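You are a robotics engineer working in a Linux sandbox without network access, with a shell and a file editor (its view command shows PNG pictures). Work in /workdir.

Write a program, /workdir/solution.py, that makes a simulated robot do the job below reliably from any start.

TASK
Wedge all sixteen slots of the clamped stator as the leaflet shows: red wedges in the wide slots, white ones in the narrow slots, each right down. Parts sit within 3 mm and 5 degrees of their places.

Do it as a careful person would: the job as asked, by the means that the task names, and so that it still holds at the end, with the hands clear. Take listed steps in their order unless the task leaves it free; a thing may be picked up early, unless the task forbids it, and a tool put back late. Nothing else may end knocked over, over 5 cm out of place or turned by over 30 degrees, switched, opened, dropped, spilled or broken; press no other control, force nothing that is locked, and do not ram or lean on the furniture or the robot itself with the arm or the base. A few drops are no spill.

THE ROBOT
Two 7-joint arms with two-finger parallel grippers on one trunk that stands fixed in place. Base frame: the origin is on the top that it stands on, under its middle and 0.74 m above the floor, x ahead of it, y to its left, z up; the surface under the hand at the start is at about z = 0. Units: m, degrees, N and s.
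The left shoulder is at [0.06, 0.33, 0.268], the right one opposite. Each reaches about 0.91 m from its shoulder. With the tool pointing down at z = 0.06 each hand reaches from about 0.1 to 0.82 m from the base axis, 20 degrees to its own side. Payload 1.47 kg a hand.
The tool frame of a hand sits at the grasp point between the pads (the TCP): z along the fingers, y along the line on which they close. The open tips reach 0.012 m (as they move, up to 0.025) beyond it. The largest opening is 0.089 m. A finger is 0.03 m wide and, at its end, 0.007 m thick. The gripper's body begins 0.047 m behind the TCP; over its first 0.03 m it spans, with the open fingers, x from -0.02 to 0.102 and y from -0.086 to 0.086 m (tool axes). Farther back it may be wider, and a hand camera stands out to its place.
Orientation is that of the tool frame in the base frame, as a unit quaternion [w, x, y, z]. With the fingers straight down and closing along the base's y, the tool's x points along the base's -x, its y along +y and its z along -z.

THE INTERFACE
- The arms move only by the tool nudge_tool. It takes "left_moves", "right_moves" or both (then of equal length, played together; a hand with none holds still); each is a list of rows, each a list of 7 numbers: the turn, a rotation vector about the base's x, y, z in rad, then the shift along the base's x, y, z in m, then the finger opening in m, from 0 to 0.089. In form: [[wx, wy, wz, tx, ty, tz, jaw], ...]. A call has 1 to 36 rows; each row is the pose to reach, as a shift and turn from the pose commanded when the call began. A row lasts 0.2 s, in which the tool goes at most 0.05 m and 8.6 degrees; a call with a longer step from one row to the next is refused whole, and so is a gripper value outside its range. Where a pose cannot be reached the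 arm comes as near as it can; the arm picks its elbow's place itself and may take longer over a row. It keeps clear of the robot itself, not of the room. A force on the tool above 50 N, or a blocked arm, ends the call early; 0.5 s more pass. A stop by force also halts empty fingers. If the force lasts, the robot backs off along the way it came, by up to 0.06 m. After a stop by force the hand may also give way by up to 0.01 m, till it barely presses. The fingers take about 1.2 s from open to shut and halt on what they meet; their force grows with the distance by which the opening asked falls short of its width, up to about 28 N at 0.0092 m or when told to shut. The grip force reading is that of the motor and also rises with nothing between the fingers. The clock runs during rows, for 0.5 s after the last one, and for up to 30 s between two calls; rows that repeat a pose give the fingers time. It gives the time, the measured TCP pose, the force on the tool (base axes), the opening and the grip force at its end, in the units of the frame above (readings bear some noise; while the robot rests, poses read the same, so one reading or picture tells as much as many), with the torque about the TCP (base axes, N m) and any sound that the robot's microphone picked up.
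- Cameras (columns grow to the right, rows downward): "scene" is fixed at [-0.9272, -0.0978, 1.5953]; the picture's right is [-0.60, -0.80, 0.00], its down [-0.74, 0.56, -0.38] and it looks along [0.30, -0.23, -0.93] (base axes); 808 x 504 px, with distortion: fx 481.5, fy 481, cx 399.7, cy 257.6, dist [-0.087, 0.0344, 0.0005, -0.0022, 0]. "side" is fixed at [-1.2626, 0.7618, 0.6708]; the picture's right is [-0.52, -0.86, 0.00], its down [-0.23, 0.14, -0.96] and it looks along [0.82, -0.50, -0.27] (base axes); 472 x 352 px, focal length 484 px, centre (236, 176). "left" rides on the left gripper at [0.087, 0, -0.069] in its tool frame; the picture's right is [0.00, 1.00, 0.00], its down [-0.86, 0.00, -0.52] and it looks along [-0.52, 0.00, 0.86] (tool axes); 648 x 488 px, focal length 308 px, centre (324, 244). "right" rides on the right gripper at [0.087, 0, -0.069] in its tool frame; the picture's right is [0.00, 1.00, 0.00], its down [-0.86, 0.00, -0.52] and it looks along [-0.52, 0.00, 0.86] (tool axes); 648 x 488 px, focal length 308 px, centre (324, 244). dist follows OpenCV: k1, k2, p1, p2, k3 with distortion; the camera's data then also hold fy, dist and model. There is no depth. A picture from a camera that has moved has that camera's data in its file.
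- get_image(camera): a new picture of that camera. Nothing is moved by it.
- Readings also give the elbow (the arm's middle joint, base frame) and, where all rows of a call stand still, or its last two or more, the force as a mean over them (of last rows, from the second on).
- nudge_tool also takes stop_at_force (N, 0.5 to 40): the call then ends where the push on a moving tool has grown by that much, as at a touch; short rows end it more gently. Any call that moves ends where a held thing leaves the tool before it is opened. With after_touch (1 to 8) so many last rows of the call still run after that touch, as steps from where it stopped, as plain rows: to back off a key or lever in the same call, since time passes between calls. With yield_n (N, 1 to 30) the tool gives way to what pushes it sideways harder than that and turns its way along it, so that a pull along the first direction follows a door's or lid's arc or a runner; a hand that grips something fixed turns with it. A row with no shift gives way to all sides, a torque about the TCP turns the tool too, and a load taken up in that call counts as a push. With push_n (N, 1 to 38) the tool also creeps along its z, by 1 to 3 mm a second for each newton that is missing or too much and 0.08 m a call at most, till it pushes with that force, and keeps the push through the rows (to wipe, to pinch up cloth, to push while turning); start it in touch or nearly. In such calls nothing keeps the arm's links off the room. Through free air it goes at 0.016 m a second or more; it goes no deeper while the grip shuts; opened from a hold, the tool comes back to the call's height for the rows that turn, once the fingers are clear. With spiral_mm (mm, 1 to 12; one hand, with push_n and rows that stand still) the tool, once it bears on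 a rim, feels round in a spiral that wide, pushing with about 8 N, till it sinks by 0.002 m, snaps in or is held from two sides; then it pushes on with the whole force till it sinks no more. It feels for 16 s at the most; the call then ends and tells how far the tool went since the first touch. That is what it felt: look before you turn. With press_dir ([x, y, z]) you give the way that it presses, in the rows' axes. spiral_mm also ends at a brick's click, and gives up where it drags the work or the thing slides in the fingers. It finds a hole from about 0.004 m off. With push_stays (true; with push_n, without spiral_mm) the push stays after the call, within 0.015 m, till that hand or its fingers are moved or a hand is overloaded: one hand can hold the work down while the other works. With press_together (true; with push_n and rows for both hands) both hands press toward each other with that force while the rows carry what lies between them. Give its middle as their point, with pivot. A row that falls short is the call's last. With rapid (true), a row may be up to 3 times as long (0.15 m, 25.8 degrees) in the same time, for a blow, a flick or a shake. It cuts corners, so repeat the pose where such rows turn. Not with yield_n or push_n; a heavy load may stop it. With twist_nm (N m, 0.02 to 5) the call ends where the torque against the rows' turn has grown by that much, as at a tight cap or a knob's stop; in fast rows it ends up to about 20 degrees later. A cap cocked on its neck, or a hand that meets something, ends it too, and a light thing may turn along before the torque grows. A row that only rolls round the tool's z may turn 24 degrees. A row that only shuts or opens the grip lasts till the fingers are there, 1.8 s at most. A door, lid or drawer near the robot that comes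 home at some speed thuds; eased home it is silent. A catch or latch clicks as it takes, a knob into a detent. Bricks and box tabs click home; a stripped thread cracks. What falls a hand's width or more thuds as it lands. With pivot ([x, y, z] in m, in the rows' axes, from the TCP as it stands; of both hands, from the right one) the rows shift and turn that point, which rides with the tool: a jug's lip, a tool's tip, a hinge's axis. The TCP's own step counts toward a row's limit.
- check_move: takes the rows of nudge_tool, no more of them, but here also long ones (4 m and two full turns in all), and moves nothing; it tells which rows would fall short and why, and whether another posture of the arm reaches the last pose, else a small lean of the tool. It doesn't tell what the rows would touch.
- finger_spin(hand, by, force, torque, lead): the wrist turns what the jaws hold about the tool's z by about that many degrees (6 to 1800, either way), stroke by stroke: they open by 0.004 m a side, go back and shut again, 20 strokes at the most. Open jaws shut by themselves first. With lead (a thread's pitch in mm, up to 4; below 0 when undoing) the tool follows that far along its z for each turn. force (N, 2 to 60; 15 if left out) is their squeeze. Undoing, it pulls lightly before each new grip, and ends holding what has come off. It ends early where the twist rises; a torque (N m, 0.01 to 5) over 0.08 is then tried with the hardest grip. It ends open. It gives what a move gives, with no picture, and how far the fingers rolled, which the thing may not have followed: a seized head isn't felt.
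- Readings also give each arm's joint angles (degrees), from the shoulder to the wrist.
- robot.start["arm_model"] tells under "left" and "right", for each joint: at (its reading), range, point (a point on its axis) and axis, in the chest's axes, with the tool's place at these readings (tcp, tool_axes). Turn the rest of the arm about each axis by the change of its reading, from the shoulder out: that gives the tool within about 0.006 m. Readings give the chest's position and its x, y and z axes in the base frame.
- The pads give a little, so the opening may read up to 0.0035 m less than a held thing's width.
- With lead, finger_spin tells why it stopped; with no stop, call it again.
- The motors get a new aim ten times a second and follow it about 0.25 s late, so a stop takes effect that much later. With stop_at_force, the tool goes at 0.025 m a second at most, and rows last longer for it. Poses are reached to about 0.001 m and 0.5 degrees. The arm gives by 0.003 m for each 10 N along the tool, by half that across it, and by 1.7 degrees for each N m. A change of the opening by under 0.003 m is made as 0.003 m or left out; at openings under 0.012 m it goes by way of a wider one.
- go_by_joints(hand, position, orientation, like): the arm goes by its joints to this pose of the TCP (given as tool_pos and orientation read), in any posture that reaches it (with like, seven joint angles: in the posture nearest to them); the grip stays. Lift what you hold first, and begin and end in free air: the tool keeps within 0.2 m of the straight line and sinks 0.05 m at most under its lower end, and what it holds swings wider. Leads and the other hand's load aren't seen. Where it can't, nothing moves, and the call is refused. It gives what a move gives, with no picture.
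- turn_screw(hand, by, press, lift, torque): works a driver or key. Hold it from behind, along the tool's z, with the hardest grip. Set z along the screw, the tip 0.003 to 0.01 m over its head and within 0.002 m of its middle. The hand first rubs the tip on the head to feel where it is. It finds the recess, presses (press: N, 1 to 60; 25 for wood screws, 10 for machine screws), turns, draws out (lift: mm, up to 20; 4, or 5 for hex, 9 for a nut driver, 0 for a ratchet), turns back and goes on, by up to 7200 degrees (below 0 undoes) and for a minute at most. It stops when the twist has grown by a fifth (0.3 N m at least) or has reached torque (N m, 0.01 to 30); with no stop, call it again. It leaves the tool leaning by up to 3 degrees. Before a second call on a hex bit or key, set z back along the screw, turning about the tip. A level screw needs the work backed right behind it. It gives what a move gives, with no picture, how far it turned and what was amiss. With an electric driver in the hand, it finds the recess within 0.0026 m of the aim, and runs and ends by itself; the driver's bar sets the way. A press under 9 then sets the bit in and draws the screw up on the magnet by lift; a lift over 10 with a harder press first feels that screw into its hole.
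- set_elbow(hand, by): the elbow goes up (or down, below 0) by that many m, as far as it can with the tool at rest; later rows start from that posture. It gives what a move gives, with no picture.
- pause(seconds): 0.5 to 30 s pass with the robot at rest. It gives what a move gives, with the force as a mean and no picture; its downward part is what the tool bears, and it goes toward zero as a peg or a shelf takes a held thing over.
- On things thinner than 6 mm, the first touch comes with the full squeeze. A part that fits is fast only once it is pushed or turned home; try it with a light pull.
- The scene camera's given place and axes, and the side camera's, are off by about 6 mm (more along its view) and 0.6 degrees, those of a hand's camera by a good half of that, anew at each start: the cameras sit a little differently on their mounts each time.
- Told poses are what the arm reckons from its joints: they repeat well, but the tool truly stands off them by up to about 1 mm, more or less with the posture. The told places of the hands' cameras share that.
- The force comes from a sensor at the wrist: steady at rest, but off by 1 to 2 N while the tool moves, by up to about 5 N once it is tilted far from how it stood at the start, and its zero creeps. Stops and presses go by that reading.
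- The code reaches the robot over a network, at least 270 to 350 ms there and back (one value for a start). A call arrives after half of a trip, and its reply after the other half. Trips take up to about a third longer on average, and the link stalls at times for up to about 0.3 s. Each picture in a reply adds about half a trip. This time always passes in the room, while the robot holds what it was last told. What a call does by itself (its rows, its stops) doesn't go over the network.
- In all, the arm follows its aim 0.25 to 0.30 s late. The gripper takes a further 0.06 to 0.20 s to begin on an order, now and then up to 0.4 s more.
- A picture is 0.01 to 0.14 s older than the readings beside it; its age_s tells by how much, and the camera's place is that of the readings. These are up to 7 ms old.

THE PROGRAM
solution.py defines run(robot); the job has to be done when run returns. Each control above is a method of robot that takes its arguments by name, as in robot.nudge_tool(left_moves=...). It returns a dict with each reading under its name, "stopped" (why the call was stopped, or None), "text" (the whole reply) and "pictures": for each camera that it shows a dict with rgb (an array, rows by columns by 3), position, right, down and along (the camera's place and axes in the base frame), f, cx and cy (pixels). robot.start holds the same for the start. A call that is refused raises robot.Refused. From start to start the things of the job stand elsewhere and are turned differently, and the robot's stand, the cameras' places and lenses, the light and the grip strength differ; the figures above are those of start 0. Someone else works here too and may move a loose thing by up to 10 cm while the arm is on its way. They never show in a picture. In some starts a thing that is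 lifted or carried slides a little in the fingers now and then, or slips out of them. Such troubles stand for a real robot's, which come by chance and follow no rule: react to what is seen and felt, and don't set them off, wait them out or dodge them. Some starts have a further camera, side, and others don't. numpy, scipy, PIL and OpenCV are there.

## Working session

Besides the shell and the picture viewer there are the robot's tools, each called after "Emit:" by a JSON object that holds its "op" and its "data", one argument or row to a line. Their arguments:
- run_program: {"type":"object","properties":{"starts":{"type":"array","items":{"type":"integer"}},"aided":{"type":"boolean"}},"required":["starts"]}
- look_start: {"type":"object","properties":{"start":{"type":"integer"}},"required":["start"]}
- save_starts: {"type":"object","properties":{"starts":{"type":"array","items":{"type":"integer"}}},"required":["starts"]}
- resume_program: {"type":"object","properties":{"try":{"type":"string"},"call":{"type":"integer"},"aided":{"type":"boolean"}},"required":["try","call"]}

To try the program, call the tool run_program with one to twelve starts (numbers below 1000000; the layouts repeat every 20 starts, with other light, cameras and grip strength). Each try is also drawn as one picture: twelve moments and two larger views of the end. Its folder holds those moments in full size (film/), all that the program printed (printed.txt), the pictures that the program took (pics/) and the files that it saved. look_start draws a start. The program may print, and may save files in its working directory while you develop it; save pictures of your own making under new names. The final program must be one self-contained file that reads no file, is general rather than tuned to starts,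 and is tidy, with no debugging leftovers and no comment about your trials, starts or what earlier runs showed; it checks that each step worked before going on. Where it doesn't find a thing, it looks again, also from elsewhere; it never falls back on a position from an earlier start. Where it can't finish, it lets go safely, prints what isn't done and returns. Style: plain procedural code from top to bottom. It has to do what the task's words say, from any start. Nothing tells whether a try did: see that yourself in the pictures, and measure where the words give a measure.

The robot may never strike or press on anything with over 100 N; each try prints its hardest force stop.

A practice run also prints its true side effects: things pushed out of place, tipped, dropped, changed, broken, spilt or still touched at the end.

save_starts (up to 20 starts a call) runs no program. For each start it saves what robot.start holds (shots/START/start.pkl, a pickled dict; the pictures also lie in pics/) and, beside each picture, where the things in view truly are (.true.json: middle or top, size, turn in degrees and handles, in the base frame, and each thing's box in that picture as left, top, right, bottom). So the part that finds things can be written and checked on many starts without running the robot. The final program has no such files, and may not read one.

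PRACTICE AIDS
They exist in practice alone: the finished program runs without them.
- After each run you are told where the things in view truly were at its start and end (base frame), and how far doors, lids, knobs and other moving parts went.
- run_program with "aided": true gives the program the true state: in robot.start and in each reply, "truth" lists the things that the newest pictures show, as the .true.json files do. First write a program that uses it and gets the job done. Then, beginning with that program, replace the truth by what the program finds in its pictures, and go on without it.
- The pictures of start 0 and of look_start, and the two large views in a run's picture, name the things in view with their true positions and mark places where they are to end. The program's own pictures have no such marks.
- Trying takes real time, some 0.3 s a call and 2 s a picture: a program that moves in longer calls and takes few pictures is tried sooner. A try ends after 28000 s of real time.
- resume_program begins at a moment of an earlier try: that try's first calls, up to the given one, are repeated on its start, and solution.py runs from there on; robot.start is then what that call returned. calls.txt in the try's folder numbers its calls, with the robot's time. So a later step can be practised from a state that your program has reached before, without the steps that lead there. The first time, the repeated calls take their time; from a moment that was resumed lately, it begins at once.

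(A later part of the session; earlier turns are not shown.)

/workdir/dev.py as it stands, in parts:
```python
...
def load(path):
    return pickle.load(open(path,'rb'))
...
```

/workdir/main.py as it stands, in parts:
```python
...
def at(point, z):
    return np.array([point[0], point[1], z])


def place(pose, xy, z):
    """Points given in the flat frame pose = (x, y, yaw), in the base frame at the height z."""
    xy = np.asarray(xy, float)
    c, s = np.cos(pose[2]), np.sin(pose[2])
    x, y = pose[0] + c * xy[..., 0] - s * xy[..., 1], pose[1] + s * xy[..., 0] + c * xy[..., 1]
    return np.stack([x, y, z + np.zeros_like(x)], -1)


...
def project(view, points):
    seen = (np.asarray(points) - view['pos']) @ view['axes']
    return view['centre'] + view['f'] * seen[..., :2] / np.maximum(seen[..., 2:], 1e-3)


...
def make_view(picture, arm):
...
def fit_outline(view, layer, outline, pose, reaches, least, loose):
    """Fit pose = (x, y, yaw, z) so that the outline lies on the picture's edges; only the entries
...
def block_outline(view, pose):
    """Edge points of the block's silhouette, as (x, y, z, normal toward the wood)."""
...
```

```bash
cd /workdir; d=runs/009_start0; grep -E "fit|standing|calibrated|find_block|False" $d/log.txt | sed -n '42,200p' | cut -c1-90 | tail -62; grep -E "insert_wedge<.*stopped" $d/log.txt | cut -c1-170;  grep -E "press_home<.*stopped" $d/log.txt | awk '{print $8}' | tr '\n' ' '; python3 - <<'EOF'
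import pickle,numpy as np
from scipy.optimize import least_squares
T=pickle.load(open('/workdir/runs/009_start0/truth.pkl','rb'))
P=np.array([t['centre'][:2] for t in T if t['name'].endswith('wedge') and t['centre'][2]>0.04])
o=least_squares(lambda x:np.linalg.norm(P-x[:2],axis=1)-x[2],[.275,-.09,.037]);print(o.x,len(P))
EOF
```

```text
      fit warm [ 250.3021 -251.6752   68.5964    0.    ] 0.82
      fit warm [ 548.9453 -384.4284   80.2761    0.    ] 0.48
       standing_wedges -> [6, 7]
       find_block -> (array([ 0.2503, -0.2517,  1.1971]), [6, 7])
      fit warm [ 249.3287 -253.06     68.7295    0.    ] 0.68
       standing_wedges -> []
       take_wedge -> False
249 544.6 nudge r travel<survey<find_block [0.3349, -0.2501, 0.2997] F [-0.4, 0.7, -0.1] w
250 image right survey<find_block
      fit warm [242.3257 116.26    87.2792   0.    ] 0.31
      fit warm [ 252.5566 -252.4447   68.5913    0.    ] 0.84
      fit warm [ 540.4417 -382.6951   80.3583    0.    ] 0.5
       standing_wedges -> [6, 7]
       find_block -> (array([ 0.2526, -0.2524,  1.1971]), [6, 7])
      fit warm [ 249.4061 -253.0701   68.6268    0.    ] 0.63
       standing_wedges -> [6]
       take_wedge -> False
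257 563.8 nudge r travel<survey<find_block [0.3354, -0.2494, 0.3072] F [-0.4, 0.5, -0.1] w
258 image right survey<find_block
      fit warm [ 250.2413 -251.5886   68.5303    0.    ] 0.83
      fit warm [242.6551 128.3622  88.6372   0.    ] 0.8
      fit warm [ 548.0343 -384.2151   80.3327    0.    ] 0.44
       standing_wedges -> [6, 7]
       find_block -> (array([ 0.2502, -0.2516,  1.196 ]), [6, 7])
      fit warm [ 249.4669 -253.133    68.8374    0.    ] 0.71
       standing_wedges -> []
       take_wedge -> False
261 576.3 nudge r travel<survey<find_block [0.335, -0.2495, 0.3044] F [-0.5, 0.4, -0.1] w 
262 image right survey<find_block
      fit warm [ 250.1984 -251.7104   68.5809    0.    ] 0.84
      fit warm [241.2105 115.8723  86.2157   0.    ] 0.27
      fit warm [ 541.9606 -383.1967   80.3992    0.    ] 0.49
       standing_wedges -> [6, 7]
       find_block -> (array([ 0.2502, -0.2517,  1.1969]), [6, 7])
      fit warm [ 249.2926 -253.1728   68.6194    0.    ] 0.73
       standing_wedges -> []
       take_wedge -> False
265 588.7 nudge r travel<survey<find_block [0.3348, -0.25, 0.3025] F [-0.4, 0.7, -0.2] w 0
266 image right survey<find_block
      fit warm [ 249.866  -251.4523   68.5467    0.    ] 0.85
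      fit warm [241.491  116.2788  86.7249   0.    ] 0.24
      fit warm [ 545.1319 -383.587    80.4704    0.    ] 0.46
       standing_wedges -> [6, 7]
       find_block -> (array([ 0.2499, -0.2515,  1.1963]), [6, 7])
      fit warm [ 249.5491 -252.9583   68.7434    0.    ] 0.63
       standing_wedges -> []
       take_wedge -> False
269 601.1 nudge r travel<survey<find_block [0.335, -0.2499, 0.3015] F [-0.6, 0.9, -0.1] w 
270 image right survey<find_block
      fit warm [241.7706 117.4264  85.8501   0.    ] 0.24
      fit warm [ 250.5418 -251.5779   68.5745    0.    ] 0.83
      fit warm [ 540.2169 -382.8073   80.3316    0.    ] 0.48
       standing_wedges -> [6, 7]
       find_block -> (array([ 0.2505, -0.2516,  1.1968]), [6, 7])
      fit warm [ 249.1511 -253.0007   68.6583    0.    ] 0.7
       standing_wedges -> []
       take_wedge -> False
273 613.4 nudge r travel<survey<find_block [0.3351, -0.2502, 0.3011] F [-0.5, 0.7, -0.3] w
274 image right survey<find_block
      fit warm [241.7828 116.0646  86.7005   0.    ] 0.21
      fit warm [ 250.114  -251.6043   68.6026    0.    ] 0.84
      fit warm [ 536.0392 -382.1486   80.3706    0.    ] 0.46
0.1021] 0.1024] 0.1024] 0.1021] 0.1023] 0.1022] 0.1022] 0.102] 0.1019] 0.1018] 0.1021] 0.1019] 0.1021] [ 0.27519719 -0.08964855  0.03720787] 14
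```

```bash
cd /workdir; d=runs/009_start0; grep -E " r travel" $d/log.txt | awk 'NR%3==0' | cut -c1-200 | sed 's/F \[.*\] w//' ; cat > viz.py <<'EOF'
import main as M, numpy as np, cv2, pickle, glob
np.set_printoptions(precision=2,suppress=True,linewidth=200)
def lv(path):
    pic,arm,truth,who=pickle.load(open(path,'rb'))
    v=M.make_view(pic,arm); v['rgb']=pic['rgb']
    return v,arm,truth,who
def big(v,s=2):
    im=cv2.resize(v['rgb'],None,fx=s,fy=s,interpolation=cv2.INTER_CUBIC)
    m=cv2.resize(v['free'],None,fx=s,fy=s)>0.5
    cs,_=cv2.findContours(m.astype(np.uint8),cv2.RETR_LIST,cv2.CHAIN_APPROX_NONE);cv2.drawContours(im,cs,-1,(0,120,255),1)
    return im
def dots(im,uv,c,s=2,r=1):
    for u,w in np.reshape(uv,(-1,2)): cv2.circle(im,(int((u+.5)*s),int((w+.5)*s)),r,c,-1)
def save(name,ims,cols=2):
    ims=list(ims)+[np.zeros_like(ims[0])]*(-len(ims)%cols)
    cv2.imwrite(name,np.vstack([np.hstack(ims[i:i+cols]) for i in range(0,len(ims),cols)])[:,:,::-1])
def views(d,who=None):
    for f in sorted(glob.glob(d+'/v*.pkl')):
        if who is None or pickle.load(open(f,'rb'))[3] in who.split(): yield f
EOF
cat > t7.py <<'EOF'
from viz import *
ims=[]
for n,pose in ((19,[.2435,.1306,1.51]),(37,[.2435,.1306,1.51]),(260,[.2494,-.2531,1.2]),(258,[.2494,-.2531,1.2])):
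    v,arm,_,_=lv(f'runs/009_start0/v{n:04d}.pkl')
    o=M.block_outline(v,np.array(pose));p,sh,e=M.fit_outline(v,'warm',o,[*pose,0],(0.007,0.005,0.003,0.002),0.03,[0,1,2])
    im=big(v,3);dots(im,M.project(v,M.place(p,o[:,:2],o[:,2])),(255,0,0),3);dots(im,e[1],(0,255,0),3)
    dots(im,M.project(v,M.place(p,M.POCKETS,.028)),(0,0,255),3)
    c=(M.project(v,M.at(p,.01))*3).astype(int)
    ims.append(cv2.getRectSubPix(im,(900,560),(float(c[0]),float(c[1]+40))))
save('view/a.png',ims)
EOF
python3 t7.py
```

```text
135 281.4 nudge r travel<calibrate [0.3105, -0.0905, 0.1497]  0.0888 [77, 3, -44, 127, 17, 76, -155]  
141 291.4 nudge r travel<calibrate [0.2692, -0.1234, 0.1502]  0.0888 [55, -47, -31, 173, 5, 33, -63]  
147 303.4 nudge r travel<survey<find_block [0.3347, -0.2499, 0.3003]  0.0888 [72, -22, -52, 117, -4, 104, -153]  
163 337.7 nudge r travel<take_wedge [0.26, -0.279, 0.1006]  0.0181 [24, -49, -14, 177, -13, 52, -45]  
183 378.8 nudge r travel<insert_wedge [0.2537, -0.0595, 0.1399]  0.0027 [36, -20, 18, 151, 8, 47, 14]  
205 423.0 nudge r travel<take_wedge [0.2397, -0.2291, 0.1]  0.0181 [70, -64, -50, 173, -48, 68, -3]  
221 457.6 nudge r travel<survey<find_block [0.3353, -0.2506, 0.3002]  0.0888 [135, -98, -45, 109, -38, 139, -82]  
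227 475.9 nudge r travel<take_wedge [0.1929, -0.2495, 0.1]  0.0185 [71, -94, -53, 180, -53, 94, 3]  
233 494.8 nudge r travel<survey<find_block [0.335, -0.2503, 0.3001]  0.0888 [135, -98, -45, 109, -38, 139, -82]  
239 513.3 nudge r travel<take_wedge [0.1923, -0.2496, 0.1003]  0.0176 [70, -95, -53, 180, -53, 94, 2]  
245 532.1 nudge r travel<survey<find_block [0.3356, -0.2499, 0.3]  0.0888 [135, -97, -46, 109, -38, 138, -82]  
251 550.6 nudge r travel<take_wedge [0.1952, -0.2505, 0.0997]  0.0181 [71, -95, -54, 180, -54, 94, 2]  
261 576.3 nudge r travel<survey<find_block [0.335, -0.2495, 0.3044]  0.0888 [139, -100, -43, 108, -38, 141, -78]  
267 594.7 nudge r travel<take_wedge [0.1928, -0.2496, 0.1023]  0.0185 [71, -94, -52, 180, -52, 94, 3]  
273 613.4 nudge r travel<survey<find_block [0.3351, -0.2502, 0.3011]  0.0888 [135, -98, -45, 109, -38, 139, -82]  
279 631.8 nudge r travel<take_wedge [0.193, -0.2499, 0.1008]  0.0181 [71, -95, -53, 180, -53, 94, 3]  
289 655.7 nudge r travel<insert_wedge [0.3057, -0.1108, 0.1397]  0.0027 [121, -68, -69, 147, -61, 82, 33]  
```

View /workdir/view/a.png

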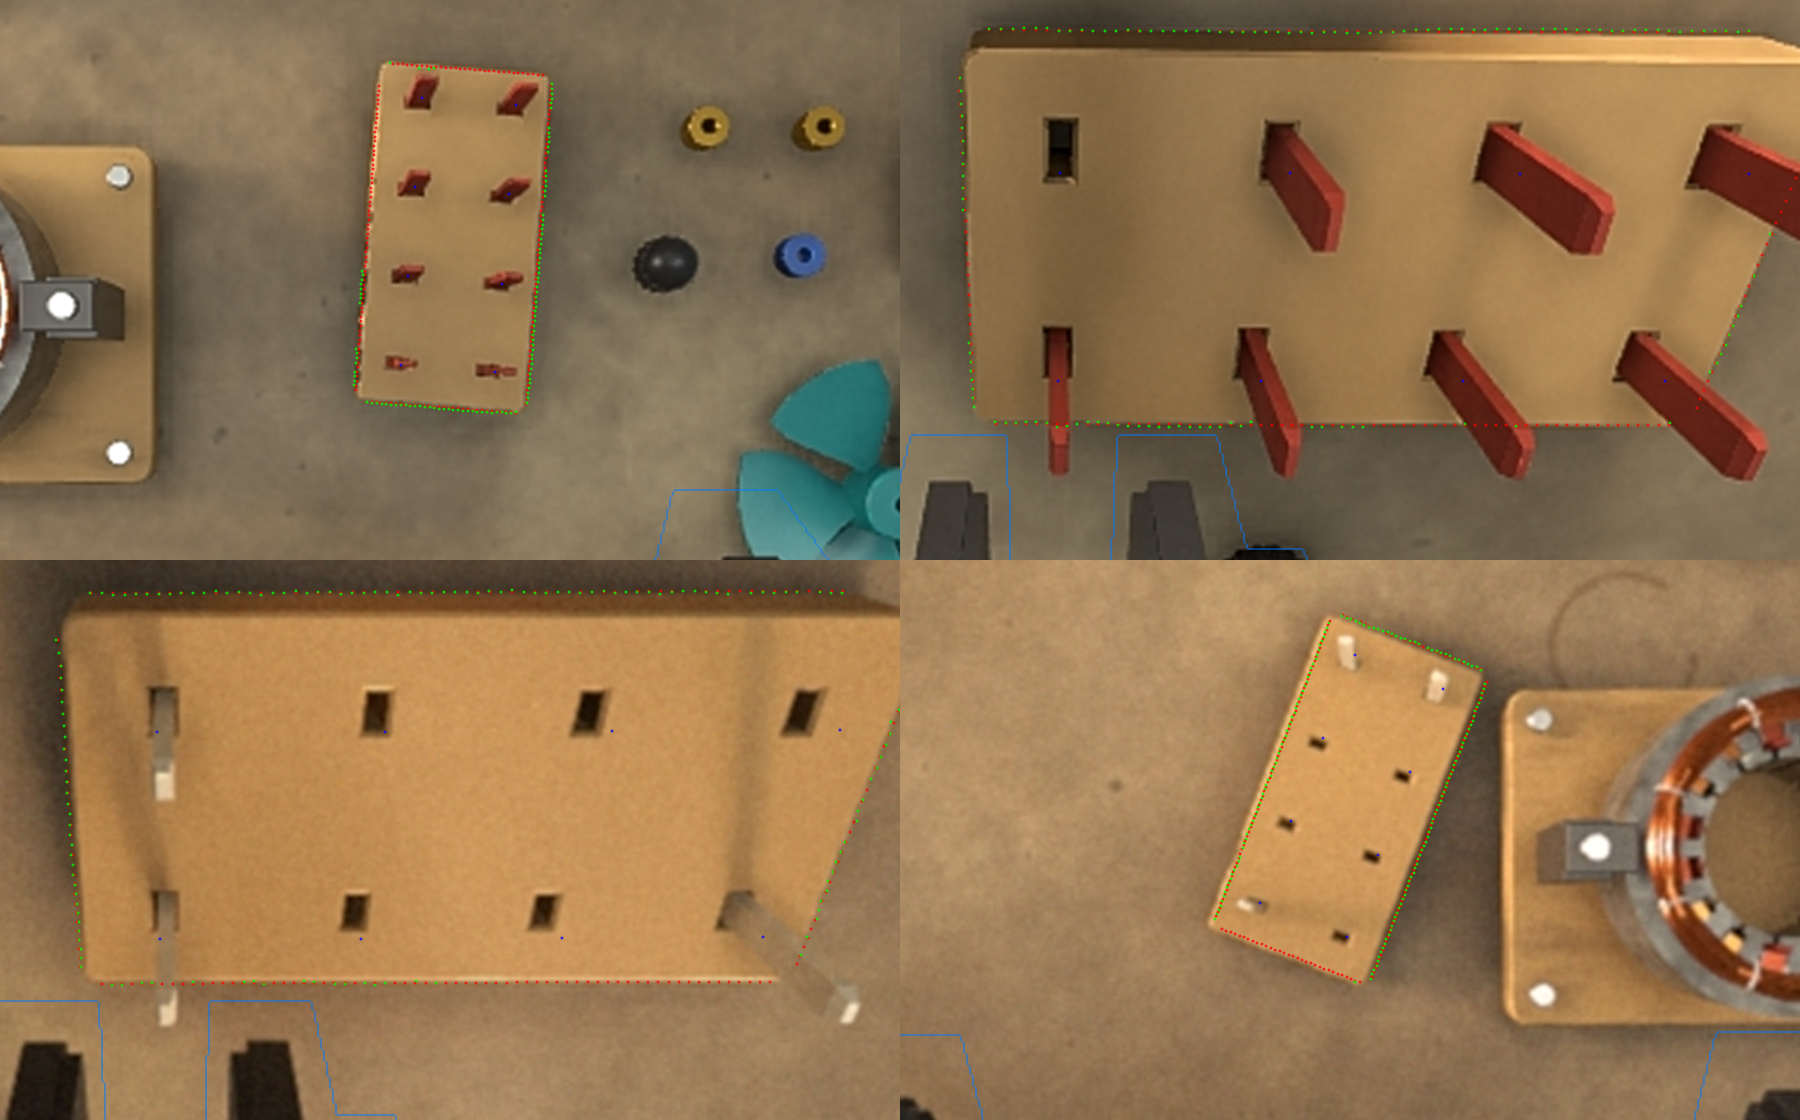

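```bash
cd /workdir; cat > t8.py <<'EOF'
from viz import *
import sys
ims=[]
for f in views(sys.argv[1],'insert_wedge'):
    v,arm,truth,_=lv(f)
    im=cv2.resize(v['rgb'][225:365,290:360],None,fx=4,fy=4,interpolation=cv2.INTER_CUBIC)
    P=[arm['pos']+arm['rot']@[x,0,z] for x,z in ((0.004,arm['hang']-0.003),(0.002,arm['hang']),(0.015,.0245),(-.004,arm['hang']-.049),(0.002,arm['hang']-.052),(-0.002,arm['hang']-.052))]
    dots(im,M.project(v,np.array(P))-[290,225],(0,255,0),4,2)
    ims.append(im)
save('view/a.png',ims,7)
EOF
python3 t8.py runs/009_start0
```

```text
(no output)
```

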